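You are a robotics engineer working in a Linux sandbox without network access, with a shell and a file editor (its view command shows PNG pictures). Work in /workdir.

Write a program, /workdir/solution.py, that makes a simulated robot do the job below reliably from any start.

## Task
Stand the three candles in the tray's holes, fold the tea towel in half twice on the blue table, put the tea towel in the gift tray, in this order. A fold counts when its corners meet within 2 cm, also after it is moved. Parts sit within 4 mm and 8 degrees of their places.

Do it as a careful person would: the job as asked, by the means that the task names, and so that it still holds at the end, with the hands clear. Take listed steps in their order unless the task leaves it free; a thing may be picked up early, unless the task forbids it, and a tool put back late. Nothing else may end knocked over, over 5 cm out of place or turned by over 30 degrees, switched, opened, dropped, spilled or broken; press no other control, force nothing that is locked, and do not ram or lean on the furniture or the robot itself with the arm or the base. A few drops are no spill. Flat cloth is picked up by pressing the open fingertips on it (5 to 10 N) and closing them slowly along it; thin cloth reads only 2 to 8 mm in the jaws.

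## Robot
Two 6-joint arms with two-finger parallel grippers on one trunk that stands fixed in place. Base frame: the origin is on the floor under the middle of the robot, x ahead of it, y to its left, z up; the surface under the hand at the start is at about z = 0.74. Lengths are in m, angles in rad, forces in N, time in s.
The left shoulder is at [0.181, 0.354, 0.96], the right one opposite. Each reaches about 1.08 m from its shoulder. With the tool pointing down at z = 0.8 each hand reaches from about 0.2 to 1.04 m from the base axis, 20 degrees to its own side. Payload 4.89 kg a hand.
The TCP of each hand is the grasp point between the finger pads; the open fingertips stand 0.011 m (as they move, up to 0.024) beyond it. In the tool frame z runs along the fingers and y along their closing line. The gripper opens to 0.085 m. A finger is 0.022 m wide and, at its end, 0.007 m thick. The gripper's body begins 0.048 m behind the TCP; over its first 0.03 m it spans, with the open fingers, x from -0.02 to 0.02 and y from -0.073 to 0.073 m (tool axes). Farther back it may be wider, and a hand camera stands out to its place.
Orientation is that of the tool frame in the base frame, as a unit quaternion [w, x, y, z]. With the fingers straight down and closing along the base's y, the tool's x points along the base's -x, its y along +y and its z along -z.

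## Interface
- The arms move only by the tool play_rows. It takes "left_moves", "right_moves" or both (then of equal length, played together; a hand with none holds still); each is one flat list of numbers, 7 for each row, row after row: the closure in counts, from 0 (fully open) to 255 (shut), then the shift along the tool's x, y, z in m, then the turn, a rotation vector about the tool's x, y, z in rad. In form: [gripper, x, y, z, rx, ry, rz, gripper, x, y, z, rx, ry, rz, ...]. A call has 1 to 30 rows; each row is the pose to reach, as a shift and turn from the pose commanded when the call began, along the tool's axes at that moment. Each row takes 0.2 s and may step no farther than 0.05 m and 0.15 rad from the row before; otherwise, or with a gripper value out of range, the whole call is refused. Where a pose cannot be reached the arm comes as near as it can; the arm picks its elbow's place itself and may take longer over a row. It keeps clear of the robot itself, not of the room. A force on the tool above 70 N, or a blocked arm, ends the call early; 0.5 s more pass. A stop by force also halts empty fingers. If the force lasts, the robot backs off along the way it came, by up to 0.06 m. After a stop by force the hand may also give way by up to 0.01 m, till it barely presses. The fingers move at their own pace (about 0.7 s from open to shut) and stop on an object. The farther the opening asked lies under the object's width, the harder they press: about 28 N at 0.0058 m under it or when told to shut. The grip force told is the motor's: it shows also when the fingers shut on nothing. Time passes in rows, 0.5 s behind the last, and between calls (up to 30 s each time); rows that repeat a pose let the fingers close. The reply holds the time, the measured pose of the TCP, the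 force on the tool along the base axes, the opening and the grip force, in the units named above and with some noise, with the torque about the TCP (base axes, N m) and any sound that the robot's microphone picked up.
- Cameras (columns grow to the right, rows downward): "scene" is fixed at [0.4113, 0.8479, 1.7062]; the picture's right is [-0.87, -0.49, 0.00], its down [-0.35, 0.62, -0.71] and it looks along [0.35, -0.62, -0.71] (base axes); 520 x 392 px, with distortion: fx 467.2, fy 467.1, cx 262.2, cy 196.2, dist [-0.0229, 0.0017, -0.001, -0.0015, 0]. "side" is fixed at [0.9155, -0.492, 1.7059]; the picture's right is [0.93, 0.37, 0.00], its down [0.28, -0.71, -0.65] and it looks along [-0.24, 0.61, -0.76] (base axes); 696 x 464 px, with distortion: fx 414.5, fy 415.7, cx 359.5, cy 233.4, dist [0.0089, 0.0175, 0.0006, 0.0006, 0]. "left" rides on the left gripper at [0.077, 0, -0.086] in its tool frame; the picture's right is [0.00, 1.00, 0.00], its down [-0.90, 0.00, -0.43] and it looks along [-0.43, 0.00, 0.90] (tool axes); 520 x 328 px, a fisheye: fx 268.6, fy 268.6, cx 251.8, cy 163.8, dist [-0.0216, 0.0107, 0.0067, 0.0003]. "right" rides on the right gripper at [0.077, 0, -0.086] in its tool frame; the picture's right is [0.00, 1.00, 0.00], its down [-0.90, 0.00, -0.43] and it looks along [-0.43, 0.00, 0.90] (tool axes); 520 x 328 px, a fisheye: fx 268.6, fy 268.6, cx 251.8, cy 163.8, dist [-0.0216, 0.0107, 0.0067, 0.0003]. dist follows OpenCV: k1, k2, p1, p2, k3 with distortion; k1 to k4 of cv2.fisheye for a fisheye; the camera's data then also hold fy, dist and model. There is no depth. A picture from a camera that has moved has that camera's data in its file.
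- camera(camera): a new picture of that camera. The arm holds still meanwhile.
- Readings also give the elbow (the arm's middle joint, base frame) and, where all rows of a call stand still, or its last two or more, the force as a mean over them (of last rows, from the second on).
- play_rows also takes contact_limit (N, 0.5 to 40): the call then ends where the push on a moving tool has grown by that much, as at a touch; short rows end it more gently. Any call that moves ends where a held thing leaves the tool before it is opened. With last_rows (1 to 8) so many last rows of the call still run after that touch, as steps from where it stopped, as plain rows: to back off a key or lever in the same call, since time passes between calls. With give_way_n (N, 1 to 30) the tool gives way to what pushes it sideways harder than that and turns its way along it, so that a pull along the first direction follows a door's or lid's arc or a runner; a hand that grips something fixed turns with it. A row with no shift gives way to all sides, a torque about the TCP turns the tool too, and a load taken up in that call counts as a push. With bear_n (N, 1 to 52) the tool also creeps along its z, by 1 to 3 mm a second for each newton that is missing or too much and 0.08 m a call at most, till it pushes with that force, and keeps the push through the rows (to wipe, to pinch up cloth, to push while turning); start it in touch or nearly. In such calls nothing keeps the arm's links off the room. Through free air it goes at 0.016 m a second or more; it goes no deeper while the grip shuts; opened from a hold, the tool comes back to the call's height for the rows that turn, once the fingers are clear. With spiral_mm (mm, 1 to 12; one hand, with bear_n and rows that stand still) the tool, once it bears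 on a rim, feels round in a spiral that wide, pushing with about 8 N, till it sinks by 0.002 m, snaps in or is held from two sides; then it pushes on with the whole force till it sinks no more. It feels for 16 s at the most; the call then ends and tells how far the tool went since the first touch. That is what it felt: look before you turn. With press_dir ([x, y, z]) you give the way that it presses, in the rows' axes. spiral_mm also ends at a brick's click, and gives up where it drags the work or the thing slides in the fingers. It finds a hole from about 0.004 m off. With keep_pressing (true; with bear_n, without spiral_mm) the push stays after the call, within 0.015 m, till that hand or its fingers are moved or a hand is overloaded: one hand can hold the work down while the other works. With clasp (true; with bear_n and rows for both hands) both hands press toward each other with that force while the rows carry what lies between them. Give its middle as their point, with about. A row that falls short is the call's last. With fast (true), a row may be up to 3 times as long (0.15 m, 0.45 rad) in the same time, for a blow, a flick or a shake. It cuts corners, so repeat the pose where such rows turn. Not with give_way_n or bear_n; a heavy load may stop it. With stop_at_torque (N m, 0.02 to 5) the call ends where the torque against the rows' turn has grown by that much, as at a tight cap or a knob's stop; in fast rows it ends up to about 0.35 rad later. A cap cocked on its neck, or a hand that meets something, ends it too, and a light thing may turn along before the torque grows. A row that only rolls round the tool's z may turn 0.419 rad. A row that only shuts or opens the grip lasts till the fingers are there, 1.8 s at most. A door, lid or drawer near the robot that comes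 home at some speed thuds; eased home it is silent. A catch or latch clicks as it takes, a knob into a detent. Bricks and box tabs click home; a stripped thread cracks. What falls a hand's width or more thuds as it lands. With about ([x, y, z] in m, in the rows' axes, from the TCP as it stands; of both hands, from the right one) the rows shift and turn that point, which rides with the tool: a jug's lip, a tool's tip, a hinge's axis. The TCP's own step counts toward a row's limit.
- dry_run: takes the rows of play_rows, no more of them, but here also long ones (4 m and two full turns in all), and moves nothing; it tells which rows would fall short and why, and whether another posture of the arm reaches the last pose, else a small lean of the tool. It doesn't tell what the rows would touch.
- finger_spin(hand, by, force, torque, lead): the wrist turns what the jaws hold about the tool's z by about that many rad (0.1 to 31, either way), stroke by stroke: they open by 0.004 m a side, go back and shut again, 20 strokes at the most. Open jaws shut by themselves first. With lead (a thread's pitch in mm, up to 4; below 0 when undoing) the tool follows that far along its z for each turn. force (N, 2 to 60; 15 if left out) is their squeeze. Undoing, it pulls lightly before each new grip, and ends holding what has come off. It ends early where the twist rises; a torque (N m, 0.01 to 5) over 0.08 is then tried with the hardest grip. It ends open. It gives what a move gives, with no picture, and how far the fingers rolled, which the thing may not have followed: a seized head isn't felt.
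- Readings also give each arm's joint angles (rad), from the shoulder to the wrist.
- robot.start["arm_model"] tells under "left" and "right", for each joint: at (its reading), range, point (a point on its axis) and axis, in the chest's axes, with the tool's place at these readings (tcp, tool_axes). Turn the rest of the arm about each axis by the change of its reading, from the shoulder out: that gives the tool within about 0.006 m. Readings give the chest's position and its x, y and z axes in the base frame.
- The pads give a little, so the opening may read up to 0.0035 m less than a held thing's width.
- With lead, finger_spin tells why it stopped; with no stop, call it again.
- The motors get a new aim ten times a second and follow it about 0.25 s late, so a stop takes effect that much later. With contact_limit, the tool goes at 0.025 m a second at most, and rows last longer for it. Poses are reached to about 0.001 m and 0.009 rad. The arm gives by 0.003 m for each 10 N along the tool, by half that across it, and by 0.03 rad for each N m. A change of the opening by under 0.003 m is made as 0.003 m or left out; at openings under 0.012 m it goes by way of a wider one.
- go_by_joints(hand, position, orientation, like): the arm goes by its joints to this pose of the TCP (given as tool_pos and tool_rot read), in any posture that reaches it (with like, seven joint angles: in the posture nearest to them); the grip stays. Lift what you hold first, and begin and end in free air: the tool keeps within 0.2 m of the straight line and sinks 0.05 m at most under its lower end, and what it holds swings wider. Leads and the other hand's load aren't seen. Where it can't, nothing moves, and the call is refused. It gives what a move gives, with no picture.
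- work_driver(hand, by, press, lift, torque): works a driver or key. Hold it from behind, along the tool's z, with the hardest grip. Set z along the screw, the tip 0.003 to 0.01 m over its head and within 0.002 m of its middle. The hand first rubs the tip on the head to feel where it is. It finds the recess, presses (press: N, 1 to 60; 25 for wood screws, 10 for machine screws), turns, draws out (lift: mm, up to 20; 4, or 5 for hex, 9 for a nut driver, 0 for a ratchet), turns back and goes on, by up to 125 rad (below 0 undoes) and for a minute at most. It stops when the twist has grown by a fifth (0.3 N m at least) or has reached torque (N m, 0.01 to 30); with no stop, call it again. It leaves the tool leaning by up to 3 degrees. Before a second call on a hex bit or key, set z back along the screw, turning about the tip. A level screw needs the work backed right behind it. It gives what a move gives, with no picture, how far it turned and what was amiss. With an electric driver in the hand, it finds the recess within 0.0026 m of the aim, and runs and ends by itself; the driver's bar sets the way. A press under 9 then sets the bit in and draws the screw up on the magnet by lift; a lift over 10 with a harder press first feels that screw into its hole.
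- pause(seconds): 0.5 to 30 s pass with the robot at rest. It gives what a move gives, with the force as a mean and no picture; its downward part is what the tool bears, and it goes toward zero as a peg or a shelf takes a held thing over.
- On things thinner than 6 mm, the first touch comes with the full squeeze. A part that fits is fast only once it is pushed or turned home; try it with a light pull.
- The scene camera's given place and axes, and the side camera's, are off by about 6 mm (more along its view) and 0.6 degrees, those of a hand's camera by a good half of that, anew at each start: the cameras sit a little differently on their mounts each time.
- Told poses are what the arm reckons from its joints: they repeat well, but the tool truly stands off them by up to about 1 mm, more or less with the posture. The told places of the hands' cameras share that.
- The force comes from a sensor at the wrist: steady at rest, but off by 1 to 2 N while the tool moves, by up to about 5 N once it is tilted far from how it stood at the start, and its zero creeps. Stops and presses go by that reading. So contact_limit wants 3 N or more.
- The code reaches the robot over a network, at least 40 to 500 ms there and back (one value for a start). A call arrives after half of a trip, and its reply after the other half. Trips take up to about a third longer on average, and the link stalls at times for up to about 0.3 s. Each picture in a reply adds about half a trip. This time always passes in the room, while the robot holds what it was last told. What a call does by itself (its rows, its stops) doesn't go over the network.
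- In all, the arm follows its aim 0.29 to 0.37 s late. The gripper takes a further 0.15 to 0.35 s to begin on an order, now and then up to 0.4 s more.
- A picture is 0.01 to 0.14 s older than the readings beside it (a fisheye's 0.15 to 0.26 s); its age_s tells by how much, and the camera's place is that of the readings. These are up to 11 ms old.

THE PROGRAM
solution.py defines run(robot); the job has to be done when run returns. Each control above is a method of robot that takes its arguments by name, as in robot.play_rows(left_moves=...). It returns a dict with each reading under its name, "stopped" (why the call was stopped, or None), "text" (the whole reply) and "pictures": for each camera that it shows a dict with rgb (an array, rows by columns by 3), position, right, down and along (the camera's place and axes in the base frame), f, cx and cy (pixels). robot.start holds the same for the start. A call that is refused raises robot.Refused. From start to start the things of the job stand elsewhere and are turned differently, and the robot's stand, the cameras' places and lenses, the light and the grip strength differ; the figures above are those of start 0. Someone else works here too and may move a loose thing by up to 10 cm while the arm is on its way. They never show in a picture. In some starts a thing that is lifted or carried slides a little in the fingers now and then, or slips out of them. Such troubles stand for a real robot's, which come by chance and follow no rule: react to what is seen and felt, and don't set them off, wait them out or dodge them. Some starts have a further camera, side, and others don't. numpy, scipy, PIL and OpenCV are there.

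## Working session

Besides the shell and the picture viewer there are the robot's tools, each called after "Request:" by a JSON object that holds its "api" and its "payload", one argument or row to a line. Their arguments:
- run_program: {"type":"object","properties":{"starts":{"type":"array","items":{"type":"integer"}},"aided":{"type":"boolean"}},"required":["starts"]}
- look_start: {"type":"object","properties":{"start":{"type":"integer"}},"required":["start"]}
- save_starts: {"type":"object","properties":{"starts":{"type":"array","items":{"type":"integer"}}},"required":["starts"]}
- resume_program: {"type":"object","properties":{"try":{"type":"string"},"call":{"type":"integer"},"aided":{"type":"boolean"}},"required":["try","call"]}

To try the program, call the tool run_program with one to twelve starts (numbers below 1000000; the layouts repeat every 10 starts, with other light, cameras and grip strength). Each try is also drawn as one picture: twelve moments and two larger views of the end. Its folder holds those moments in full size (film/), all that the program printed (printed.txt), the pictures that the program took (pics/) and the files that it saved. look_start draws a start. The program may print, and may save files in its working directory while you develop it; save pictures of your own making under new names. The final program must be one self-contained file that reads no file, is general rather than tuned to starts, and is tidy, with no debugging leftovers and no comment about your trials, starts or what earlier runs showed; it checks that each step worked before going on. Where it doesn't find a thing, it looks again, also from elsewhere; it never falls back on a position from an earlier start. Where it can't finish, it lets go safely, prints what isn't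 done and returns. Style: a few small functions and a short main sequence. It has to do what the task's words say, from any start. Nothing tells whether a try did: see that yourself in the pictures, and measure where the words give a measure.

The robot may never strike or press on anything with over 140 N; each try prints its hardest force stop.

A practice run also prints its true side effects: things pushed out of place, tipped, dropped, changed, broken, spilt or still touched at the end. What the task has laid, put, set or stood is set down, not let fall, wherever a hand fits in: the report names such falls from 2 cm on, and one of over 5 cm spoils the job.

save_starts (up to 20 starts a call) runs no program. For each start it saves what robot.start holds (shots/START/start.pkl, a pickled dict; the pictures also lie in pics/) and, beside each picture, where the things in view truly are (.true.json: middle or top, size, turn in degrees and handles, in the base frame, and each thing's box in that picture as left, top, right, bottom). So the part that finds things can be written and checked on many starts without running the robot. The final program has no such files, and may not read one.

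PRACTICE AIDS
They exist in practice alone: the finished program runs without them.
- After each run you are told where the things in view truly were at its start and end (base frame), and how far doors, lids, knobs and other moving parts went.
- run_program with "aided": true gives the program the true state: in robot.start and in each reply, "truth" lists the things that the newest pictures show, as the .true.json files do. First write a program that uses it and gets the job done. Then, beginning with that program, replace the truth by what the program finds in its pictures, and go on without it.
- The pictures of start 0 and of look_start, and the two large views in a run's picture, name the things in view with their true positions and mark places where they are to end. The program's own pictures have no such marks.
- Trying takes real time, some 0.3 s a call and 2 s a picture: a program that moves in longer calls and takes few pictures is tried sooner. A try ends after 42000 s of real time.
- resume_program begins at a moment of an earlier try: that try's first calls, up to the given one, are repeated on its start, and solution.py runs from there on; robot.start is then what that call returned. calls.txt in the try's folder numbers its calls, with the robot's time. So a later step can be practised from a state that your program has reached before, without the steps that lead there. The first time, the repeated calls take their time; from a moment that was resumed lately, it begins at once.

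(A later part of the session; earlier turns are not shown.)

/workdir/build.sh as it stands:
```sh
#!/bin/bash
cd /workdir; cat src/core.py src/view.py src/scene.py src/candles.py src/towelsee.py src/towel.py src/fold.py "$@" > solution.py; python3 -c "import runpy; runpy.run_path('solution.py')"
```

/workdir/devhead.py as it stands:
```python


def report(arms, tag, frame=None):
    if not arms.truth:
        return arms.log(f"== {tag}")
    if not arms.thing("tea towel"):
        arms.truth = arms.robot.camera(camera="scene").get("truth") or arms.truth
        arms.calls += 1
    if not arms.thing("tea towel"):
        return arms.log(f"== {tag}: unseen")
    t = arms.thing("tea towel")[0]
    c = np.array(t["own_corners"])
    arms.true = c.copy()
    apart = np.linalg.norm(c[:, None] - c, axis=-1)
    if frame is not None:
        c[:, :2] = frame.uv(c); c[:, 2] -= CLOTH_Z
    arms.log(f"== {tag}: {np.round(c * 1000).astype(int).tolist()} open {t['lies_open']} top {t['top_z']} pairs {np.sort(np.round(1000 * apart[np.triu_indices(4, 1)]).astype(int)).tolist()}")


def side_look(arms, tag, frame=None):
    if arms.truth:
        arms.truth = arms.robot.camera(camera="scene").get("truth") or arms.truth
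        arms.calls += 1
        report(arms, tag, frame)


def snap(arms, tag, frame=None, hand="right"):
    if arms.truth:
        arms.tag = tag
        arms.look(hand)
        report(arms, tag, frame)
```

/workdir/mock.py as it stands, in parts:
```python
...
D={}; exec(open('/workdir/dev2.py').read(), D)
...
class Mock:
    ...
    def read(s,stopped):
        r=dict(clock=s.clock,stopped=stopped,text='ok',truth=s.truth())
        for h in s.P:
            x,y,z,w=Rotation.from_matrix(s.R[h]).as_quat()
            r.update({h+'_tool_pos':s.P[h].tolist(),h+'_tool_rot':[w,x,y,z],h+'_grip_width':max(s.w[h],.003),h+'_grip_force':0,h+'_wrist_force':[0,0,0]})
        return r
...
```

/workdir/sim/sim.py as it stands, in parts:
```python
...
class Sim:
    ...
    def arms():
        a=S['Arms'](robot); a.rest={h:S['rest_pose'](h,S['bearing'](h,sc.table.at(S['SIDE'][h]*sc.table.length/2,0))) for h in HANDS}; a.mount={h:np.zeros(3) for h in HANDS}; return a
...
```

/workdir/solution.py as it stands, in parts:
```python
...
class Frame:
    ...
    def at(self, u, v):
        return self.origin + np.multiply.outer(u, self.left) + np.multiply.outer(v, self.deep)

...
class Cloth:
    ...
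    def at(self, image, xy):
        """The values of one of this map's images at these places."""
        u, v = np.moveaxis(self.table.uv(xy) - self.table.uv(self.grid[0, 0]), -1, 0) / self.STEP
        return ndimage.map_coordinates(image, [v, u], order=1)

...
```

```bash
cd /workdir; cat src/fold.py
```

```text
PACKET_LENGTH, PACKET_WIDTH = TOWEL_LENGTH / 2, TOWEL_WIDTH / 2
OVERHANG = 0.018  # how far an edge of the cloth juts out beyond the table's when it is taken: more would hang down
INSET = 0.03  # how far inside the table's edge it is brought before that
BITE = 0.015  # how far the fingers then reach on to it
SWEEP = 0.835  # how far out the held edge goes for a fold, as a share of the length that is folded
SKEW = 0.003  # the first fold is made this much askew: its layers shift when they are taken for the second
SETBACK = 0.018  # the second fold is made this much short: its upper half creeps forward when the packet is turned over

# Places of the fingertips: v, height, and lean towards v; from an edge of the cloth, the last two ways in the tray's frame.
OVERLOOK, PRESSING, POISED = (0.04, 0.13, 0), (0.055, 0.002, 0), (-0.06, 0.11, 0.5)
UNDER, NIP = (-0.07, -0.01, 0.9), (0.002, 0.002, 0.9)
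UP_WAY = [(0, 0.03, 0.9), (0.09, 0.2, 0.9), (0.09, 0.31, 0.7)]
DOWN_WAY = [(-0.3, 0.31, 0.5), (-0.41, 0.31, 0.5), (-0.41, 0.225, 0.5), (-0.3, 0.19, 0.3), (-0.2, 0.11, 0.1), (-0.12, 0.04, 0),
            (-0.095, 0.017, -0.1)]
OFF_WAY = [(-0.085, 0.03, -0.05), (-0.085, 0.1, 0)]


class Hold(Frame):
    """A frame at an edge of the cloth, v into it. spots: the u of each hand; tilt: how far it points towards the other."""

    def __init__(self, frame, spots, tilt=0.0):
        super().__init__(frame.origin, frame.deep)
        self.spots, self.tilt = spots, tilt

    def on(self, frame, v=0.0, u=0.0):
        return Hold(Frame(frame.at(u, v), frame.deep), self.spots, self.tilt)

    def pose(self, hand, v, height, lean):
        """The shut fingertips at this place, closing along v, and leaning as nearly so as the arm allows; or None."""
        place, yaw = self.at(self.spots[hand], v), self.yaw - SIDE[hand] * np.pi / 2
        leans = sorted(np.arange(-10, 14) / 10, key=lambda other: abs(other - lean))
        poses = (tip_pose(place, height, yaw, self.tilt, SIDE[hand] * other) for other in leans)
        return next((pose for pose in poses if spare_reach(hand, pose) > 0.006), None)

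    def reaches(self, *point):
        return all(self.pose(hand, *point) is not None for hand in self.spots)

    def farthest(self, v, height, lean):
        """This v, drawn in as far as either arm needs."""
        for nearer in np.arange(v, v - 0.2, -0.005):
            if self.reaches(nearer, height, lean):
                return nearer
        raise Amiss

    def poses(self, v, height, lean):
        v = self.farthest(v, height, lean)
        return {hand: self.pose(hand, v, height, lean) for hand in self.spots}

    def follow(self, arms, way, speed=0.2):
        stages = [self.poses(*point) for point in way]
        arms.move({hand: [stage[hand] for stage in stages] for hand in self.spots}, speed, cloth=True)


def folding_way(length, short=0.0):
    """Outwards with the hanging cloth, its lower edge swept back by the table's, till more than half of it lies;
    then back low towards that edge. short: how much less far out than usual the arms get."""
    free, far = length - 0.017, SWEEP * length - short
    return [(-0.06, 0.7 * free, 0.6), (0.45 * free - 1.3 * short, 0.7 * free + 0.4 * short, 0.9),
            (0.62 * length - 1.5 * short, min(0.8 * free + 0.5 * short, free - 0.02), 0.9),
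            (far, 0.55 * free, 0.9), (far, 0.37 * free, 0.9), (far - 0.115, 0.055, 0.3)]


def find_brink(scene, length, width, spots, tilt):
    """The hold on the table's near edge that has room for cloth of this size, and where the arms fold it best."""
    def roomy(hold):
        place = hold.at(*np.meshgrid(np.linspace(-width / 2, width / 2, 5), np.linspace(0.03, 0.45, 5)))
        return min(free_margin(scene, place).min(), edge_margin(scene, place).min()) > 0.01

    def strain(hold):
        way = [UNDER] * 8 + [NIP] * 3 + folding_way(length)
        poses = [(hand, hold.pose(hand, *point), point[2]) for point in way for hand in HANDS]
        return (sum(2 if pose is None else (SIDE[hand] * pose[5] - lean) ** 2 for hand, pose, lean in poses)
                + max(distance_to(hand, hold.at(spot, 0.3)) for hand, spot in hold.spots.items()))

    holds = [Hold(Frame(scene.table.at(u, 0), scene.table.deep), spots, tilt) for u in np.arange(-0.4, 0.41, 0.02)]
    return min(list(filter(roomy, holds)) or holds, key=strain)


def long_brink(scene):
    """The hold for the first fold."""
    return find_brink(scene, TOWEL_WIDTH, TOWEL_LENGTH, {hand: SIDE[hand] * (TOWEL_LENGTH / 2 - 0.02) for hand in HANDS}, 0)


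def short_brink(scene):
    """The hold for the second fold, and the hand that has the corners in it: the one that reaches out over the table best."""
    brinks = {anchor: find_brink(scene, TOWEL_LENGTH, PACKET_WIDTH + 0.1, {
        hand: SIDE[hand] * (PACKET_WIDTH / 2 - (0.018 if hand == anchor else 0.034)) for hand in HANDS}, 0.3) for anchor in HANDS}
    anchor = min(HANDS, key=lambda hand: distance_to(hand, brinks[hand].at(0, 0.34)))
    return brinks[anchor], anchor


def between(start, goal):
    """Frames that lead from one to the other."""
    turn = wrap(goal.yaw - start.yaw)
    return [Frame(start.origin + share * (goal.origin - start.origin), towards(start.yaw + share * turn))
            for share in np.linspace(0, 1, 2 + int(8 * abs(turn)))]


def slide(arms, way):
    """Presses the shut fingertips on the cloth at the way's first poses and draws it along the table through the others."""
    hover(arms, way[0], 0)
    touch_down(arms, way[0])
    down = {hand: np.r_[0, 0, arms.aim[hand][2] - pose[2] - 0.001, 0, 0, 0] for hand, pose in way[0].items()}
    arms.move({hand: [poses[hand] + down[hand] for poses in (*way, way[-1])] for hand in down}, 0.12)
    arms.log("slid", *down)  # dev
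    arms.move({hand: [within_reach(hand, raised(arms.aim[hand], arms.aim[hand][2] + 0.04))] for hand in down})


def draw_to(arms, edge, goal):
    """Slides the cloth by this edge till that lies at the goal."""
    slide(arms, [goal.on(frame).poses(*PRESSING) for frame in between(edge, goal)])


def turn_strip(arms, end, goal, far_hand):
    """Swings the strip round by both its ends till this one lies at the goal."""
    def pose(hand, frame):
        yaw = near_bearing(hand, goal.origin, goal.yaw) + wrap(frame.yaw - goal.yaw)
        return reach_tip(hand, frame.at(*spots[hand]), PRESSING[1], yaw, least=0.45)

    u = -0.03 * SIDE[far_hand]
    far = next((v for v in np.arange(0.44, 0.26, -0.02) if distance_to(far_hand, goal.at(u, v)) < 1.03), 0.26)
    spots = {far_hand: (u, far), OTHER[far_hand]: (-u, PRESSING[0])}
    slide(arms, [{hand: pose(hand, frame) for hand in spots} for frame in between(end, goal)])


class Patch:
    """The surroundings of a corner of the towel in a view: a runs along its long edge, b along its short one."""

    def __init__(self, view, place, long, short, z):
        self.view, self.place, self.sides, self.z, self.red = view, place, np.array([long, short]), z, view.excess("r", "g")

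    def mean(self, image, shifts, a, b):
        """For each shift of the corner, the image's mean at these distances from it."""
        marks = self.place + np.stack(np.meshgrid(a, b), -1).reshape(-1, 2) @ self.sides
        return self.view.sample(image, at_height(marks + shifts[:, None], self.z)).mean(axis=1)

    def striped(self, shifts, b):
        stripes, gaps = (self.mean(self.red, shifts, np.add.outer(STRIPES, (-off, off)), b) for off in (0.0015, 0.006))
        return (stripes - gaps) / 0.3


def sight_corner(view, place, long, short):
    """Where a corner of the towel lies near this place, from its two stripes and its long edge; None if they don't show."""
    def likeness(shifts):
        outside, inside = (patch.mean(blue, shifts, np.arange(0.01, 0.06, 0.01), sign * np.array([0.001, 0.003, 0.007])) for sign in (-1, 1))
        return np.clip(patch.striped(shifts, np.arange(0.002, 0.03, 0.004)), 0.01, None) ** 0.5 * (outside - inside)

    patch, blue = Patch(view, place, long, short, CLOTH_Z + 0.002), view.blue()
    shift, clarity = best_shift(likeness, 2, 0.075, 51)
    view.dev = np.round(1000 * shift @ np.array([long, short]).T).astype(int).tolist(), round(float(clarity), 2)  # dev
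    return place + shift if clarity > 0.4 else None


def sight_edge(views, guess, width, anchor):
    """A frame at the middle of the edge whose corners show near the guess, and their distance; or None and 0.
    anchor: the hand from whose corner the middle is measured, if any."""
    corners = {}
    for hand, view in views.items():
        sides = -SIDE[hand] * guess.left, guess.deep
        corners[hand] = sight_corner(view, guess.at(SIDE[hand] * width / 2, 0), *sides[::1 if width > TOWEL_WIDTH else -1])
    if any(corner is None for corner in corners.values()):
        return None, 0
    span = corners["left"] - corners["right"]
    middle = corners[anchor] - SIDE[anchor] * width / 2 * unit(span) if anchor else corners["right"] + span / 2
    return Frame(middle, -across(span)), np.linalg.norm(span)


def mend_brink(brink, views):
    """Moves the hold on to the table's near edge, as that shows under these cameras."""
    errors = []
    for view in views:
        u, offsets = brink.uv(view.position)[0], np.arange(-0.0145, 0.015, 0.001)
        places = brink.at(*np.meshgrid(u + np.linspace(-0.06, 0.06, 13), offsets))
        blue = view.sample(view.blue(), at_height(places, TABLE_Z)) > 0.5
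        errors += list(offsets[blue.argmax(axis=0)][blue.any(axis=0) & ~blue[0]] - 0.0005)
    brink.origin = brink.at(0, np.median(errors or [0]))


def nip(arms, brink):
    """Brings the lower fingers up under the jutting edge and shuts the upper ones on it."""
    def pose(hand, opening, back=0.0, down=0.0):
        shut = brink.poses(NIP[0] - back, NIP[1] - down, NIP[2])[hand]
        tool = axes(shut)
        return shut + np.r_[tool @ (0, np.sign(tool[2, 1]) * opening / 2, finger_retreat(opening)), 0, 0, 0]

    go(arms, brink.poses(*POISED))
    ways = {hand: [pose(hand, JAW_SPAN, *off) for off in ((0.045, 0.036), (0.006, 0.036), (0.006, 0.036), (0.006, 0.005))]
            for hand in brink.spots}
    arms.move(ways)
    if not arms.are_at({hand: way[-1] for hand, way in ways.items()}, 0.01):
        arms.move({hand: way[:1] for hand, way in ways.items()})
        raise Amiss
    arms.play({hand: [(pose(hand, share * JAW_SPAN, 0.006 * share, 0.005 * share), max(share - 0.2, 0.2) * JAW_SPAN)
                      for share in (1, 0.8, 0.6, 0.4, 0.2, 0)] + [(pose(hand, 0), 0)] * 2 for hand in brink.spots})
    arms.log("nipped " + " ".join(f"{arms.readings[hand + '_grip_force']:.0f}N" for hand in brink.spots), *brink.spots)  # dev


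def withdraw(arms, hold, v, height):
    """Opens the fingers a little and draws them back off the edge that they hold at this place."""
    arms.grip(dict.fromkeys(hold.spots, 0.013), 2)
    hold.follow(arms, [(v - 0.035, height + 0.003, 0.8), (v - 0.045, 0.06, 0.7)], 0.1)


def take_edge(arms, edge, brink, width, anchor):
    """Looks closely at this edge, slides it out over the table's and takes it there. A rucked edge is taken
    with the hands that much nearer together, so that it is drawn straight when they rise."""
    go(arms, brink.on(edge).poses(*OVERLOOK))
    arms.tag = "over"  # dev
    views = {hand: arms.look(hand) for hand in HANDS}
    mend_brink(brink, views.values())
    guess = edge  # dev
    edge, span = sight_edge(views, edge, width, anchor)
    report(arms, f"over {[v.dev for v in views.values()]} span {span:.3f}", edge or guess)  # dev
    if not -0.06 * width < span - width < 0.018:
        raise Amiss
    other, rucked = OTHER[anchor], max(width - 0.004 - span, 0)
    hold = Hold(brink, {**brink.spots, other: brink.spots[other] - SIDE[other] * rucked}, brink.tilt)
    draw_to(arms, edge, hold.on(hold, -OVERHANG))
    nip(arms, hold)
    hold.follow(arms, [(-0.012, 0.05, 0.9)], 0.24)


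def sight_tail(arms, guess, width, anchor):
    """The hold at the edge that trails under the held one, and that edge's length; None and 0 unless it shows whole."""
    arms.tag = "tail"  # dev
    views = {hand: arms.look(hand) for hand in HANDS}
    tail, span = sight_edge(views, guess, width, anchor)
    report(arms, f"tail {[v.dev for v in views.values()]} span {span:.3f}", tail or guess)  # dev
    return (guess.on(tail), span) if abs(span - width) < 0.025 else (None, 0)


def lay_half(arms, brink, length, width, anchor):
    """Lifts the cloth till it hangs and lays its lower half down. Returns the hold at the trailing edge, and that edge's length."""
    far = brink.farthest(*folding_way(length)[-2])
    guess = brink.on(brink, far - 0.18)
    brink.follow(arms, [(-0.04, 0.6 * length - 0.01, 0.6)], 0.24)
    for _ in range(2):
        brink.follow(arms, [(-0.08, length, 0.4)], 0.24)
        brink.follow(arms, folding_way(length, SWEEP * length - far))
        tail, span = sight_tail(arms, guess, width, anchor)
        if tail:
            return tail, span
        guess.follow(arms, [(0.05, 0.6 * length, 0.6), (0, length, 0.4)], 0.24)
    raise Amiss


def set_down(arms, tail, width, anchor, shift, height):
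    """Draws the upper half back while it is clear of the lower one, and follows the trailing edge if that slides along.
    Then lays the held edge on it, shifted by this v and u, and returns where it lies."""
    for _ in range(3):
        tail.on(tail, *shift).follow(arms, [(BITE + 0.024, 0.055, 0.6), (BITE + 0.015, 0.042, 0.7)], 0.12)
        seen = sight_tail(arms, tail, width, anchor)[0] or tail
        slid = np.abs(seen.uv(tail.at(np.array([-width, width]) / 2, 0))[:, 1]).max()
        if slid < 0.004:
            break
        tail = seen.on(seen, u=seen.uv(tail.origin)[0])
    place = tail.on(tail, *shift)
    place.follow(arms, [(BITE, height, 0.8)], 0.12)
    arms.log("placed", *HANDS)  # dev
    withdraw(arms, place, BITE, height)
    return tail


def depth_at(cloth, edge, u):
    """How far the cloth reaches from its straight edge at this place."""
    return 0.02 + cloth.extent(edge.at(u, 0.02), edge.deep)


def handy_edge(scene, cloth, brink):
    """The straight long edge of the open towel that the hands can best slide to the brink, or None."""
    def handy(edge):
        places = {hand: edge.at(u, PRESSING[0]) for hand, u in brink.spots.items()}
        return (edge.deep @ brink.deep > -0.2 and depth_at(cloth, edge, 0) > 0.2 and brink.on(edge).reaches(*PRESSING)
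                and arm_gap(places) > 0.2 and all(free_margin(scene, place) > -0.02 for place in places.values()))

    return max(filter(handy, cloth.straight_edges()), key=lambda edge: edge.deep @ brink.deep, default=None)


def near_edge(cloth, guess, width):
    """A frame at the middle of the folded towel's straight edge, which lies near this one."""
    left, right = (guess.at(u, 0.05 - cloth.extent(guess.at(u, 0.05), -guess.deep)) for u in (width / 2 - 0.035, 0.035 - width / 2))
    edge = Frame((left + right) / 2, across(right - left))
    left, right = (cloth.extent(edge.at(0, 0.05), sign * edge.left) for sign in (1, -1))
    return Frame(edge.at((left - right) / 2, 0), edge.deep)


def check_strip(arms, scene, tail):
    """Returns the open edge of the towel that was folded once here. If its layers don't match, the hands take the upper one."""
    targets = {hand: at_height(tail.at(0.17 * SIDE[hand], 0.09), TABLE_Z) for hand in HANDS}
    arms.tag = "strip"  # dev
    cloth = Cloth(scene, look_at(arms, targets, 0.36, slant=0.15, offset=0.2))
    edge = near_edge(cloth, tail, TOWEL_LENGTH)
    depths = np.array([depth_at(cloth, edge, u) for u in (-0.21, -0.15, -0.07, 0.07, 0.15, 0.21)])
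    length = 2 * cloth.extent(edge.at(0, 0.05), edge.left)
    report(arms, "strip", tail)  # dev
    arms.log(f"STRIP depths {np.round(1000 * depths).astype(int).tolist()} length {length:.3f}")  # dev
    if np.abs(depths - PACKET_WIDTH).max() < 0.0095 and abs(length - TOWEL_LENGTH - 0.002) < 0.012:
        return edge
    if depths.min() > 0.12:
        pinch(arms, {hand: crease_grip(hand, edge.at(SIDE[hand] * (length / 2 - 0.026), 0.055), edge.left) for hand in HANDS})
    raise Amiss


def fold_lengthwise(arms, scene, edge, brink, anchor):
    """Takes this long edge to the other one, matching them best at the anchor's end. Returns where they meet."""
    if edge.deep @ brink.deep < 0.97 or not 0.02 < brink.uv(edge.origin)[1] < 0.15:
        draw_to(arms, edge, brink.on(brink, INSET))
        edge = brink.on(brink, INSET)
    take_edge(arms, edge, brink, TOWEL_LENGTH, anchor)
    tail, _ = lay_half(arms, brink, TOWEL_WIDTH, TOWEL_LENGTH, anchor)
    return check_strip(arms, scene, set_down(arms, tail, TOWEL_LENGTH, anchor, (0, -SKEW * SIDE[anchor]), 0.013))


def see_packet(arms, scene, frame, v):
    """The twice folded towel as it shows from straight above this place, if its outline is that of a neat packet."""
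    cloth = Cloth(scene, look_at(arms, {"right": at_height(frame.at(0, v), TABLE_Z)}, 0.36, frame.yaw, 0.0, 0.2))
    report(arms, arms.tag, frame)  # dev
    if cloth.share < 0.2:
        raise Amiss
    middle, _, length, width = bounding_box(cloth.points)
    arms.log(f"PACKET box {1000 * length:.0f} x {1000 * width:.0f} fill {len(cloth.points) * cloth.STEP ** 2 / length / width:.3f} middle {np.round(1000 * frame.uv(middle))}")  # dev
    if np.hypot(max(length - PACKET_LENGTH - 0.004, 0), max(width - PACKET_WIDTH - 0.002, 0)) > 0.025:
        raise Amiss
    return cloth


def fold_across(arms, scene, strip, brink, anchor):
    """Turns one end of the strip to the table's edge and takes it to the other end. Returns where they meet."""
    end = Frame(strip.at(-SIDE[anchor] * TOWEL_LENGTH / 2, PACKET_WIDTH / 2), SIDE[anchor] * strip.left)
    turn_strip(arms, end, brink.on(brink, INSET), anchor)
    take_edge(arms, brink.on(brink, INSET), brink, PACKET_WIDTH, anchor)
    tail, span = lay_half(arms, brink, TOWEL_LENGTH, PACKET_WIDTH, None)
    if span > PACKET_WIDTH + 0.011:
        raise Amiss
    tail = set_down(arms, tail, PACKET_WIDTH, None, (SETBACK, 0.002 * SIDE[anchor]), 0.016)
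    arms.tag = "packet"  # dev
    return near_edge(see_packet(arms, scene, tail, 0.11), tail, PACKET_WIDTH)


def outer_corners(cloth, long, short):
    """The two places where the outline juts out farthest at the corner that has these sides."""
    return [cloth.points[(cloth.points @ (long + share * short)).argmin()] for share in (0.4, 2.5)]


def corner_spread(scene, view, long, short):
    """How far apart the corners of the packet in the tray show: the outer two, and the top one, where its stripes end."""
    def likeness(shifts):
        return patch.striped(shifts, np.arange(0.001, 0.016, 0.002)) - 0.6 * patch.striped(shifts, -np.arange(0.001, 0.006, 0.002))

    corners = outer_corners(Cloth(scene, [view]), long, short)
    patch = Patch(view, np.mean(corners, axis=0) + 0.008 * (long + short), long, short, TRAY_FLOOR + 0.01)
    shift, clarity = best_shift(likeness, 2, 0.025, 25)
    view.dev = [np.round(1000 * scene.tray.uv(p)).astype(int).tolist() for p in (*corners, patch.place + shift)], round(float(clarity), 2)  # dev
    return spatial.distance.pdist([*corners, patch.place + shift]).max()


def put_in_tray(arms, scene, end, brink, anchor):
    """Lifts the packet by its open end and draws it over the tray's near rim, so that it lies down turned over.
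    Returns how far apart its corners are then."""
    draw_to(arms, end, brink.on(brink, -OVERHANG - 0.009))
    side_look(arms, "slid", brink)  # dev
    arms.tag = "holes"  # dev
    sight_holes(arms, scene)
    hold = Hold(brink, {"right": 0.016 * SIDE[anchor]})
    nip(arms, hold)
    if arms.width("right") < 0.003:
        withdraw(arms, hold, *NIP[:2])
        raise Amiss
    hold.follow(arms, UP_WAY, 0.15)
    hold.on(scene.tray).follow(arms, DOWN_WAY, 0.15)
    arms.log("laid", "right")  # dev
    side_look(arms, "held", scene.tray)  # dev
    arms.grip({"right": 0.022})
    hold.on(scene.tray).follow(arms, OFF_WAY, 0.1)
    arms.tag = "tray"  # dev
    packet, sides = see_packet(arms, scene, scene.tray, -0.2), (-scene.tray.deep, -SIDE[anchor] * scene.tray.left)
    if not on_tray_floor(scene.tray, packet.points).all():
        raise Amiss
    arms.tag = "corner"  # dev
    view, = look_at(arms, {"right": at_height(np.mean(outer_corners(packet, *sides), axis=0), TRAY_FLOOR)}, 0.22, scene.tray.yaw, 0.0, 0.1)
    return corner_spread(scene, view, *sides)
```

```bash
cd /workdir; cat mock6.py; cat src/scene.py
```

```text
import sys, os, re, time, numpy as np
sys.path.insert(0,'/workdir')
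import mock
from mock import D, Mock
def direct(d):
    os.chdir('/workdir'); S={}; exec(open('solution.py').read(),S)
    M=[(c,tc) for t,c,tc,sc in D['maps'](d,'s0$')]; sc=D['load_scene'](d)
    os.makedirs('/tmp/mock'+d,exist_ok=True); os.chdir('/tmp/mock'+d)
    for f in os.listdir('.'): os.remove(f)
    robot=Mock(S,M); arms=S['Arms'](robot)
    arms.rest={h:S['rest_pose'](h,S['bearing'](h,sc.table.at(S['SIDE'][h]*sc.table.length/2,0))) for h in S['HANDS']}
    arms.mount={h:np.zeros(3) for h in S['HANDS']}
    scene=S['Scene'](sc.table,sc.tray); scene.fixtures=sc.fixtures; F=S['Frame']; T=scene.table
    real=S['sight_edge']; spans=[0.47,0.494,0.177,0.177]
    def fake(views,guess,w,a):
        real(views,guess,w,a); return F(guess.origin,guess.deep),spans.pop(0)
    S['sight_edge']=fake; S['mend_brink']=lambda *a:None; S['sight_holes']=lambda *a:[]
    real_nip=S['nip']; notes=[]
    def nip(arms,b):
        real_nip(arms,b); notes.append('nip'+str([round(abs(float(arms.aim[h][5])),1) for h in b.spots])); arms.readings['right_grip_width']=0.005
    S['nip']=nip
    real_w=S['withdraw']
    def wd(arms,hold,v,h):
        notes.append('down v %.2f '%T.uv(hold.origin)[1]+str([round(abs(float(arms.aim[k][5])),1) for k in hold.spots])+' wz %.3f'%(arms.aim['right'][2]-0.242*S['axes'](arms.aim['right'])[2,2])); real_w(arms,hold,v,h)
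    S['withdraw']=wd
    real_cs,real_sp=S['check_strip'],S['see_packet']
    def cs(arms,scene,tail):
        try: real_cs(arms,scene,tail)
        except S['Amiss']: pass
        return tail
    class Fake:
        points=sc.tray.at(np.zeros(3),np.full(3,-0.2))
    def sp(arms,scene,f,v):
        try: real_sp(arms,scene,f,v)
        except S['Amiss']: pass
        return Fake
    S['check_strip']=cs; S['see_packet']=sp; S['near_edge']=lambda c,g,w:g
    t=time.process_time()
    first=S['long_brink'](scene); t1=time.process_time(); second,anchor=S['short_brink'](scene); t2=time.process_time()
    print(d,'first u %.2f second u %.2f'%(T.uv(first.origin)[0],T.uv(second.origin)[0]),anchor,'far',[round(float(b.farthest(*S['folding_way'](L)[-2])),3) for b,L in ((first,.354),(second,.494))],'cpu %.1f %.1f'%(t1-t,t2-t1))
    edge=F(first.at(0.05,0.1),S['towards'](first.yaw+0.3))
    strip=S['fold_lengthwise'](arms,scene,edge,first,S['OTHER'][anchor]); c1=robot.clock
    end=S['fold_across'](arms,scene,strip,second,anchor); c2=robot.clock
    S['put_in_tray'](arms,scene,end,second,anchor)
    print('   bad',robot.bad,'gap',round(float(robot.gap),2),'clock',round(c1),round(c2),round(robot.clock),'cpu',round(time.process_time()-t),notes)
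    # recoveries
    robot.gap=9; spans[:]=[0.177,0.195]
    try: S['fold_across'](arms,scene,strip,second,anchor)
    except S['Amiss']: a=S['lay_out'](arms,scene,anchor)
    S['pinch'](arms,{h:S['crease_grip'](h,strip.at(S['SIDE'][h]*0.22,0.055),strip.left) for h in S['HANDS']},0.06); b=S['lay_out'](arms,scene,anchor)
    spans[:]=[0.49,0,0]
    try: S['fold_lengthwise'](arms,scene,edge,first,S['OTHER'][anchor])
    except S['Amiss']: c=S['lay_out'](arms,scene,anchor)
    print('   recover bad',robot.bad,'gap',round(float(robot.gap),2),len(a),len(b),len(c))
for d in sys.argv[1:]: direct(d)


CANDLE_RADIUS, CANDLE_HEIGHT = 0.022, 0.071
TRAY_FLOOR, INSERT_TOP, TRAY_RIM = TABLE_Z + 0.005, TABLE_Z + 0.025, TABLE_Z + 0.04
HOLE_RADIUS, HOLE_PITCH = 0.023, 0.074


class Frame:
    """Plane coordinates: v runs along `deep`, and u to the left of it."""

    def __init__(self, origin, deep):
        self.origin, self.deep, self.left = np.array(origin, float), unit(deep), across(unit(deep))
        self.yaw = heading(deep)

    def at(self, u, v):
        return self.origin + np.multiply.outer(u, self.left) + np.multiply.outer(v, self.deep)

    def uv(self, xy):
        return (np.asarray(xy)[..., :2] - self.origin) @ np.array([self.left, self.deep]).T

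    def grid(self, u_range, v_range, step):
        return self.at(*np.meshgrid(np.arange(*u_range, step), np.arange(*v_range, step)))


def disc(radius):
    """A round kernel with this radius in pixels."""
    size = 2 * int(round(radius)) + 1
    return cv2.getStructuringElement(cv2.MORPH_ELLIPSE, (size, size))


def opened(mask, radius):
    return cv2.morphologyEx(mask.astype(np.uint8), cv2.MORPH_OPEN, disc(radius)) > 0


def closed(mask, radius):
    return cv2.morphologyEx(mask.astype(np.uint8), cv2.MORPH_CLOSE, disc(radius)) > 0


def largest(mask):
    labels, count = ndimage.label(mask)
    return labels == 1 + np.bincount(labels.ravel(), minlength=2)[1:].argmax()


def bounding_box(points):
    """Middle, direction of the long side, length and width of the smallest rectangle round these points."""
    corners = cv2.boxPoints(cv2.minAreaRect(np.float32(points))).astype(float)
    short, long = sorted((corners[1] - corners[0], corners[2] - corners[1]), key=np.linalg.norm)
    return corners.mean(axis=0), unit(long + 1e-9), np.linalg.norm(long), np.linalg.norm(short)


def table_points(views):
    """The places in the table's plane that show the blue top."""
    grid = Frame((0, 0), (1, 0)).grid((-1.6, 1.6), (-0.6, 1.6), 0.005)
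    blue = np.max([view.sample(view.blue(), at_height(grid, TABLE_Z)) for view in views], axis=0)
    return grid[largest(opened(blue > 0.5, 3))]


def find_table(views):
    """A frame at the middle of the table's near edge, or None."""
    points = table_points(views)
    if len(points) < 8000:
        return None
    middle, lengthwise, length, depth = bounding_box(points)
    deep = across(lengthwise) * np.sign(across(lengthwise) @ middle)
    table = Frame(middle - deep * depth / 2, deep)
    table.length, table.depth = length, depth
    return table


def table_grid(table, step, margin=0.0):
    return table.grid((-table.length / 2 + margin, table.length / 2 - margin), (margin, table.depth - margin), step)


def find_tray(view, table):
    """A frame at the middle hole of the insert, with the open part of the tray towards -v; or None."""
    grid = table_grid(table, 0.002)
    pink = opened(view.sample(view.pink(), at_height(grid, INSERT_TOP)) > 0.6, 2)
    insert = largest(closed(pink, 8)) & pink
    if insert.sum() < 1200:
        return None
    middle, row, length, width = bounding_box(grid[insert])
    if not (0.2 < length < 0.26 and 0.055 < width < 0.13):
        return None
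    sides = [Frame(middle, sign * across(row)) for sign in (1, -1)]
    wood = view.excess("g", "b")
    return max(sides, key=lambda tray: view.sample(wood, at_height(tray.grid((-0.08, 0.08), (-0.12, -0.07), 0.01),
                                                                   TRAY_FLOOR)).mean())


def in_tray(tray, xy, margin=0.0):
    u, v = np.moveaxis(tray.uv(xy), -1, 0)
    return (np.abs(u) < 0.118 + margin) & (v < 0.046 + margin) & (v > -0.334 - margin)


def on_tray_floor(tray, xy, margin=0.0):
    u, v = np.moveaxis(tray.uv(xy), -1, 0)
    return (np.abs(u) < 0.11 - margin) & (v < -0.046 - margin) & (v > margin - 0.328)


def tray_in_place(view, tray):
    """Whether the insert's front edge shows where it was, from end to end."""
    def pinkness(v, outside):
        return view.sample(view.pink(), at_height(tray.at(np.linspace(-0.102, 0.102, 30), v), INSERT_TOP), outside)

    view.dev = np.sort(pinkness(-0.031, 1))[1], np.sort(pinkness(-0.06, 0))[-2]  # dev
    return np.sum(pinkness(-0.031, 1) < 0.4) < 2 and np.sum(pinkness(-0.06, 0) > 0.6) < 2


def lid_surround(view):
    """An image that is low on the candles' gold lids and high on the table."""
    return -np.clip(view.excess("r", "b"), -0.15, 0.15) / 0.3


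def is_lid(view, middle, z):
    """Whether an even gold disc shows here."""
    lid = at_height(middle + np.vstack([circle(0.006), circle(0.012), circle(0.017)]), z)
    red, yellow = (view.sample(view.excess(*pair), lid) for pair in ("rg", "gb"))
    return np.mean((np.abs(red - 0.07) < 0.095) & (yellow > 0) & (yellow < 0.42)) > 0.85 and np.mean(yellow > 0.07) > 0.3


def find_candles(view, table, tray):
    """The candles that stand on the table, clearest first."""
    step, top = 0.002, TABLE_Z + CANDLE_HEIGHT
    grid = table.grid((-table.length / 2, table.length / 2), (-0.02, table.depth - 0.12), step)
    surround, blue = lid_surround(view), view.blue()
    radii = np.hypot(*np.mgrid[-14:15, -14:15]) * step
    inner, outer = (np.abs(radii - CANDLE_RADIUS - d) < 0.0015 for d in (-0.003, 0.003))
    rim = cv2.filter2D(view.sample(surround, at_height(grid, top)), -1, outer / outer.sum() - inner / inner.sum())
    peaks = (rim == ndimage.maximum_filter(rim, 31)) & (rim > 0.3) & ~in_tray(tray, grid, 0.01)
    candles = []
    for spot in grid[peaks][np.argsort(-rim[peaks])]:
        middle, _ = fit_disc(view, surround, spot, CANDLE_RADIUS - 0.001, top, 0.004)
        beside = view.sample(blue, at_height(middle + circle(0.031), top)) > 0.5
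        if is_lid(view, middle, top) and (beside & np.roll(beside, len(beside) // 2)).mean() > 0.06:
            candles.append(middle)
    return candles


def find_fallen(view, table, tray):
    """The likeliest candle that lies on its side: how like one it is, its middle and the way to its foot; or None."""
    grid = table_grid(table, 0.003, 0.012)
    amber, blue = view.amber() * view.clear, view.blue()
    glass = opened(view.sample(amber, at_height(grid, TABLE_Z + 1.6 * CANDLE_RADIUS)) > 0.5, 1)
    pale = np.clip(1 - np.abs(view.excess("r", "b")) / 0.2, 0, 1) * (1 - blue) * view.clear
    labels, count = ndimage.label(glass)
    fits = []
    for index in np.argsort(-np.bincount(labels.ravel())[1:])[:4] + 1:
        spot = grid[labels == index].mean(axis=0)
        z = (TRAY_FLOOR if in_tray(tray, spot) else TABLE_Z) + CANDLE_RADIUS

        def likeness(shifts):
            """shifts: x, y and a hundredth of the foot's direction."""
            foot = towards(100 * shifts[:, 2] + turn).T[:, None]
            middle = (spot + shifts[:, :2])[:, None] + offset * foot

            def band(image, lengthwise, sideways, lift):
                a, b = (np.ravel(values)[:, None] for values in np.meshgrid(lengthwise, sideways))
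                points = at_height(middle + a * foot + b * foot[..., ::-1] * [-1, 1], z + lift)
                return view.sample(image, points).mean(axis=1)

            top, whole = ([-0.012, -0.004, 0.004, 0.012], 0.018), np.linspace(-0.028, 0.028, 6)
            return (band(amber, [0.019, 0.025, 0.031], *top) + band(pale, [-0.008, 0, 0.008], *top)
                    + 0.5 * (band(amber, [-0.021], *top) - band(amber, [-0.032], *top))
                    + band(blue, whole, [-0.026, 0.026], 0) - band(blue, whole, [-0.018, 0.018], 0)
                    + 0.5 * (band(blue, [-0.04, 0.04], *top) - band(blue, [-0.032, 0.032], *top)))

        offset = -0.025
        for turn in np.arange(0, 2 * np.pi, 0.6):
            shift, score = best_shift(likeness, 3, 0.008, 7)
            foot = towards(100 * shift[2] + turn)
            fits.append((score, spot + shift[:2] + offset * foot, foot))
    return max(fits, key=lambda fit: fit[0], default=None)


def held_lid_height(view, pose):
    """How high the lid of the candle between the fingers is, from where its far rim shows."""
    heights = pose[2] + np.arange(-0.02, 0.03, 0.001)
    rim = pose[:2] + CANDLE_RADIUS * towards(pose[3])
    gold = view.sample(view.excess("g", "b"), np.column_stack([np.tile(rim, (len(heights), 1)), heights]))
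    return heights[np.cumsum(np.sign(gold - 0.09)).argmax()]
```

```bash
cd /workdir; ./build.sh src/main.py devhead.py && python3 - <<'E'
s=open('mock6.py').read()
s=s.replace("real(views,guess,w,a); return F(guess.origin,guess.deep),spans.pop(0)","real(views,guess,w,a); return F(guess.origin,guess.deep),(spans.pop(0) if spans else w)")
s=s.replace("spans=[0.47,0.494,0.177,0.177]","spans=[0.47]")
s=s.replace("for h in S['HANDS']},0.06); b=","for h in S['HANDS']}); b=")
s=s.replace("S['near_edge']=lambda c,g,w:g","S['near_edge']=lambda c,g,w:g; S['corner_spread']=lambda *a:0.01")
open('mock6.py','w').write(s)
E
nproc; for i in 0 1 2 3 4 5 6 7 8 9; do (python3 mock6.py 030_start12$i > /tmp/m6_$i.txt 2>&1 &) ; done; sleep 100; cat /tmp/m6_*.txt; cat mock.py
```

```text
2
030_start120 first u 0.08 second u -0.02 left far [0.296, 0.412] cpu 0.1 0.6
   bad 0 gap 0.02 clock 43 93 132 cpu 3 ['nip[0.9, 0.9]', 'down v 0.12 [0.8, 0.8] wz 0.945', 'nip[0.9, 0.9]', 'down v 0.25 [0.8, 0.8] wz 0.943', 'nip[0.9]']
   recover bad 0 gap 0.02 1 2 2
030_start121 first u 0.20 second u 0.20 right far [0.261, 0.267] cpu 0.2 0.8
   bad 0 gap 0.13 clock 45 108 148 cpu 4 ['nip[0.9, 0.9]', 'down v 0.08 [0.8, 0.8] wz 0.945', 'nip[0.9, 0.9]', 'down v 0.11 [0.8, 0.8] wz 0.943', 'nip[0.9]']
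REACH right [ 0.4  -0.33  0.84  0.79  0.   -0.63] -0.004
   recover bad 1 gap 0.13 1 2 2
030_start122 first u 0.08 second u 0.02 left far [0.296, 0.412] cpu 0.1 0.4
   bad 0 gap 0.05 clock 42 93 133 cpu 3 ['nip[0.9, 0.9]', 'down v 0.12 [0.8, 0.8] wz 0.945', 'nip[0.9, 0.9]', 'down v 0.25 [0.8, 0.8] wz 0.943', 'nip[0.9]']
   recover bad 0 gap 0.05 1 2 2
030_start123 first u 0.26 second u -0.02 left far [0.296, 0.412] cpu 0.1 0.5
   bad 0 gap 0.04 clock 43 96 135 cpu 3 ['nip[0.9, 0.9]', 'down v 0.12 [0.8, 0.8] wz 0.945', 'nip[0.9, 0.9]', 'down v 0.25 [0.8, 0.8] wz 0.943', 'nip[0.9]']
   recover bad 0 gap 0.04 1 2 2
030_start124 first u 0.10 second u 0.04 right far [0.296, 0.412] cpu 0.1 0.5
   bad 0 gap 0.02 clock 42 94 132 cpu 3 ['nip[0.9, 0.9]', 'down v 0.12 [0.8, 0.8] wz 0.945', 'nip[0.9, 0.9]', 'down v 0.25 [0.8, 0.8] wz 0.943', 'nip[0.9]']
   recover bad 0 gap 0.02 1 2 2
030_start125 first u 0.08 second u 0.02 left far [0.296, 0.412] cpu 0.1 0.4
   bad 0 gap 0.05 clock 42 93 133 cpu 3 ['nip[0.9, 0.9]', 'down v 0.12 [0.8, 0.8] wz 0.945', 'nip[0.9, 0.9]', 'down v 0.25 [0.8, 0.8] wz 0.943', 'nip[0.9]']
   recover bad 0 gap 0.05 1 2 2
030_start126 first u 0.12 second u 0.12 left far [0.296, 0.412] cpu 0.1 0.3
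   bad 0 gap 0.05 clock 42 93 133 cpu 3 ['nip[0.9, 0.9]', 'down v 0.12 [0.8, 0.8] wz 0.945', 'nip[0.9, 0.9]', 'down v 0.25 [0.8, 0.8] wz 0.943', 'nip[0.9]']
   recover bad 0 gap 0.05 1 2 2
030_start127 first u 0.08 second u 0.08 right far [0.296, 0.412] cpu 0.1 0.3
   bad 0 gap 0.04 clock 42 93 132 cpu 3 ['nip[0.9, 0.9]', 'down v 0.12 [0.8, 0.8] wz 0.945', 'nip[0.9, 0.9]', 'down v 0.25 [0.8, 0.8] wz 0.943', 'nip[0.9]']
   recover bad 0 gap 0.04 1 2 2
030_start128 first u 0.08 second u -0.02 left far [0.296, 0.412] cpu 0.1 0.5
   bad 0 gap 0.02 clock 43 97 136 cpu 3 ['nip[0.9, 0.9]', 'down v 0.12 [0.8, 0.8] wz 0.945', 'nip[0.9, 0.9]', 'down v 0.25 [0.8, 0.8] wz 0.943', 'nip[0.9]']
   recover bad 0 gap 0.02 1 2 2
030_start129 first u 0.28 second u -0.02 left far [0.296, 0.412] cpu 0.1 0.5
   bad 0 gap 0.04 clock 43 98 137 cpu 3 ['nip[0.9, 0.9]', 'down v 0.12 [0.8, 0.8] wz 0.945', 'nip[0.9, 0.9]', 'down v 0.25 [0.8, 0.8] wz 0.943', 'nip[0.9]']
   recover bad 0 gap 0.04 1 2 2
"""Kinematic mock: checks rows, reach and code paths. Pictures are rendered from top views."""
import runpy, sys, os, pickle, copy
import numpy as np, cv2
from scipy.spatial.transform import Rotation
D={}; exec(open('/workdir/dev2.py').read(), D)
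class Refused(Exception): pass
class Mock:
    Refused=Refused
    def __init__(s, S, stages):
        s.S=S; s.stages=stages; s.stage=0
        st=pickle.load(open('/workdir/shots/0/start.pkl','rb')); s.lens={k:v for k,v in st['pictures']['left'].items() if k not in('rgb',)}
        s.P={h:np.array(st[h+'_tool_pos'],float) for h in S['HANDS']}; s.R={h:np.diag([-1.,1,-1]) for h in S['HANDS']}; s.w={h:.085 for h in S['HANDS']}
        s.clock=0; s.gap=9; s.start={**st,**s.read(None)}; s.held=False; s.bad=0
    def truth(s):
        return [dict(name='tea towel',own_corners=s.stages[s.stage][1].tolist(),lies_open=.5,top_z=.75,centre=[0,0,0])]
    def read(s,stopped):
        r=dict(clock=s.clock,stopped=stopped,text='ok',truth=s.truth())
        for h in s.P:
            x,y,z,w=Rotation.from_matrix(s.R[h]).as_quat()
            r.update({h+'_tool_pos':s.P[h].tolist(),h+'_tool_rot':[w,x,y,z],h+'_grip_width':max(s.w[h],.003),h+'_grip_force':0,h+'_wrist_force':[0,0,0]})
        return r
    def play_rows(s,left_moves=None,right_moves=None,**o):
        rows={h:np.reshape(m,(-1,7)) for h,m in (('left',left_moves),('right',right_moves)) if m is not None}
        assert len({len(r) for r in rows.values()})==1
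        P0,R0=dict(s.P),dict(s.R); stopped=None
        for h,r in rows.items():
            assert 1<=len(r)<=30 and r[:,0].min()>=0 and r[:,0].max()<=255,(len(r),r[:,0])
            assert np.linalg.norm(np.diff(np.vstack([[0,0,0],r[:,1:4]]),axis=0),axis=1).max()<=0.0501*(3 if o.get('fast') else 1)
            q=Rotation.from_rotvec(np.vstack([[0,0,0],r[:,4:]])); assert (q[:-1].inv()*q[1:]).magnitude().max()<=0.1501*(3 if o.get('fast') else 1),(q[:-1].inv()*q[1:]).magnitude()
        for i in range(len(r)):
            for h,r in rows.items():
                s.P[h]=P0[h]+R0[h]@r[i,1:4]; s.R[h]=R0[h]@Rotation.from_rotvec(r[i,4:]).as_matrix(); s.w[h]=.085*(1-r[i,0]/255)
                yaw,roll,pitch=Rotation.from_matrix(s.R[h]).as_euler('ZXY'); pose=np.r_[s.P[h],yaw,s.S['wrap'](np.pi-pitch),roll]
                if s.S['spare_reach'](h,pose)<-0.003: s.bad+=1; print('REACH',h,np.round(pose,2),round(s.S['spare_reach'](h,pose),3))
                tip=s.P[h][2]+s.R[h][2,2]*(0.0245-1.6*s.w[h]**2)
                if tip<0.741 and o.get('contact_limit'): s.P[h][2]+=0.741-tip; stopped='touch'
                elif tip<0.729: print('DEEP',h,np.round(pose,3))
                if s.w[h]<0.001 and s.P[h][2]>0.9: s.held=True
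            s.gap=min(s.gap,s.S['arm_gap'](s.P)); s.clock+=.2
            if len(rows)==2 and o.get('contact_limit') and np.linalg.norm(s.P['left']-s.P['right'])>0.45: stopped='touch'
            if stopped: break
        if s.held and min(s.w.values())>0.01: s.held=False; s.stage=min(s.stage+1,len(s.stages)-1)
        s.clock+=.8
        return s.read(stopped)
    def pause(s,seconds): return s.read(None)
    def camera(s,camera):
        if camera not in s.P: return dict(truth=s.truth(),pictures={})
        R=s.R[camera]; A=np.array([[0,1,0],[-.9028,0,-.43],[-.43,0,.9028]])@R.T; pos=s.P[camera]+R@[.077,0,-.086]
        L=s.lens; y,x=np.indices((328,520)); x=(x+.5-L['cx'])/L['f']; y=(y+.5-L['cy'])/L['f']; th=np.hypot(x,y)+1e-9
        ray=np.stack([np.sin(th)*x/th,np.sin(th)*y/th,np.cos(th)],-1)@A; t=(0.743-pos[2])/np.minimum(ray[...,2],-1e-3); xy=pos[:2]+t[...,None]*ray[...,:2]
        c=s.stages[s.stage][0]; uv=(c.table.uv(xy)-c.table.uv(c.grid[0,0]))/c.STEP
        rgb=cv2.remap(c.rgb,np.float32(uv),None,cv2.INTER_LINEAR,borderValue=(90,90,90)).astype(np.uint8)
        return dict(truth=s.truth(),pictures={camera:{**L,'dist':[0,0,0,0],'fy':L['f'],'rgb':rgb,'position':pos,'right':A[0],'down':A[1],'along':A[2]}})
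def mock_run(d,tags,seed=0):
    os.chdir('/workdir'); S={}; exec(open('solution.py').read(),S)
    M={t:(c,tc) for t,c,tc,sc in D['maps'](d)}; sc=D['load_scene'](d)
    os.makedirs('/tmp/mock',exist_ok=True); os.chdir('/tmp/mock')
    for f in os.listdir('.'): os.remove(f)
    robot=Mock(S,[M[t] for t in tags]); robot.start['pictures']['scene']['position']=[0.4+seed*1e-4+1e-6,0,0]
    def find_scene(arms):
        arms.rest={h:S['rest_pose'](h,S['bearing'](h,sc.table.at(S['SIDE'][h]*sc.table.length/2,0))) for h in S['HANDS']}
        arms.mount={h:np.zeros(3) for h in S['HANDS']}
        scene=S['Scene'](sc.table,sc.tray); scene.clutter=sc.back; scene.fixtures=sc.fixtures; return scene
    if os.environ.get('FLAT'): S['flat_edge']=lambda c:c.long_edge()
    S['find_scene']=find_scene; S['place_candles']=lambda *a:True; S['sight_holes']=lambda *a:[]
    S['run'](robot); print('clock',round(robot.clock),'gap',round(float(robot.gap),2),'bad',robot.bad)
if __name__=='__main__':
    for seed in sys.argv[3:] or [0]: mock_run(sys.argv[1],sys.argv[2].split(','),int(seed))
```

```bash
cd /workdir; cat > mock7.py <<'E'
import sys, os, re, time, numpy as np
sys.path.insert(0,'/workdir')
from mock import D, Mock
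def direct(d):
    os.chdir('/workdir'); S={}; exec(open('solution.py').read(),S)
    M=[(c,tc) for t,c,tc,sc in D['maps'](d,r's\d+$')]; sc=D['load_scene'](d)
    os.makedirs('/tmp/mock'+d,exist_ok=True); os.chdir('/tmp/mock'+d)
    for f in os.listdir('.'): os.remove(f)
    robot=Mock(S,M); arms=S['Arms'](robot)
    arms.rest={h:S['rest_pose'](h,S['bearing'](h,sc.table.at(S['SIDE'][h]*sc.table.length/2,0))) for h in S['HANDS']}
    arms.mount={h:np.zeros(3) for h in S['HANDS']}
    scene=S['Scene'](sc.table,sc.tray); scene.fixtures=sc.fixtures
    history=[[]]; t=time.process_time(); cl=[]
    for c,tc in M[:12]:
        arms.true=np.array(tc); c0=robot.clock
        try: history.append(S['open_out'](arms,scene,c,history))
        except S['Amiss']: history.append([])
        cl.append(round(robot.clock-c0))
    print(d,[len(h) for h in history],'bad',robot.bad,'gap',round(float(robot.gap),2),cl,'cpu',round(time.process_time()-t))
for d in sys.argv[1:]: direct(d)
E
(python3 mock7.py 036_start160 036_start161 036_start162 036_start163 036_start164 036_start171 > /tmp/a.txt 2>&1 &); python3 mock7.py 036_start165 036_start166 036_start167 036_start168 036_start169 036_start170; sleep 10; cat /tmp/a.txt
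```

```text
036_start165 [0, 1, 2, 2, 2, 2] bad 0 gap 0.28 [20, 23, 20, 20, 19] cpu 4
036_start166 [0, 1, 2, 2] bad 0 gap 0.39 [22, 22, 20] cpu 2
036_start167 [0, 1, 2, 2, 2, 2, 2] bad 0 gap 0.34 [21, 21, 20, 19, 21, 19] cpu 6
036_start168 [0, 1, 2, 2, 2, 2, 2, 1, 2, 2, 2, 1, 2] bad 0 gap 0.29 [21, 21, 20, 19, 19, 20, 21, 22, 20, 24, 26, 22] cpu 13
036_start169 [0, 1, 2, 2, 2, 1, 2, 2] bad 0 gap 0.34 [20, 21, 20, 20, 21, 22, 20] cpu 6
036_start170 [0, 1, 2, 2, 1, 1, 1, 1, 1, 1, 1, 2] bad 0 gap 0.36 [21, 22, 20, 25, 23, 25, 25, 25, 23, 22, 21] cpu 13
```

```bash
cd /workdir; cat /tmp/a.txt; cp -r src src_039; grep -n "PATIENCE" solution.py
```

```text
1711:PATIENCE = 1500  # s: no new step is begun after this
1731:    while misses < 8 and (arms.readings["clock"] < PATIENCE or 0 in arms.jaws.values()):
1750:                if arms.readings["clock"] > PATIENCE - ONE_ROUND:
1775:    global PATIENCE  # dev
1776:    PATIENCE = 680 if arms.truth else PATIENCE  # dev
```

```bash
sleep 20; cat /tmp/a.txt; ps aux | grep mock7 | head
```

```text
036_start160 [0, 1, 2, 1, 2, 2, 2, 1, 2, 2, 2, 2, 2] bad 0 gap 0.22 [25, 22, 22, 21, 20, 20, 23, 23, 20, 20, 20, 20] cpu 9
036_start161 [0, 1, 1, 1, 1, 2, 1, 2, 1, 2, 1, 2, 1] bad 0 gap 0.21 [21, 24, 25, 26, 24, 22, 23, 23, 22, 21, 22, 23] cpu 18
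036_start162 [0, 1, 2, 2, 2, 1, 2, 1, 2, 1] bad 0 gap 0.4 [20, 22, 20, 20, 22, 22, 22, 22, 22] cpu 10
036_start163 [0, 1, 1, 1, 1, 1, 2, 1, 2, 2, 2] bad 0 gap 0.28 [20, 21, 23, 21, 23, 22, 22, 22, 22, 20] cpu 12
036_start164 [0, 1, 2, 2, 1, 2, 2, 2, 1, 2, 2] bad 0 gap 0.34 [21, 22, 21, 24, 23, 20, 20, 21, 23, 22] cpu 11
036_start171 [0, 1, 2, 1, 2, 1, 2, 1, 2, 1, 2, 2, 2] bad 0 gap 0.19 [21, 23, 23, 22, 21, 22, 26, 24, 25, 23, 21, 23] cpu 19
agent    18385  0.0  0.0   4320  2648 ?        S    16:39   0:00 grep mock7
```

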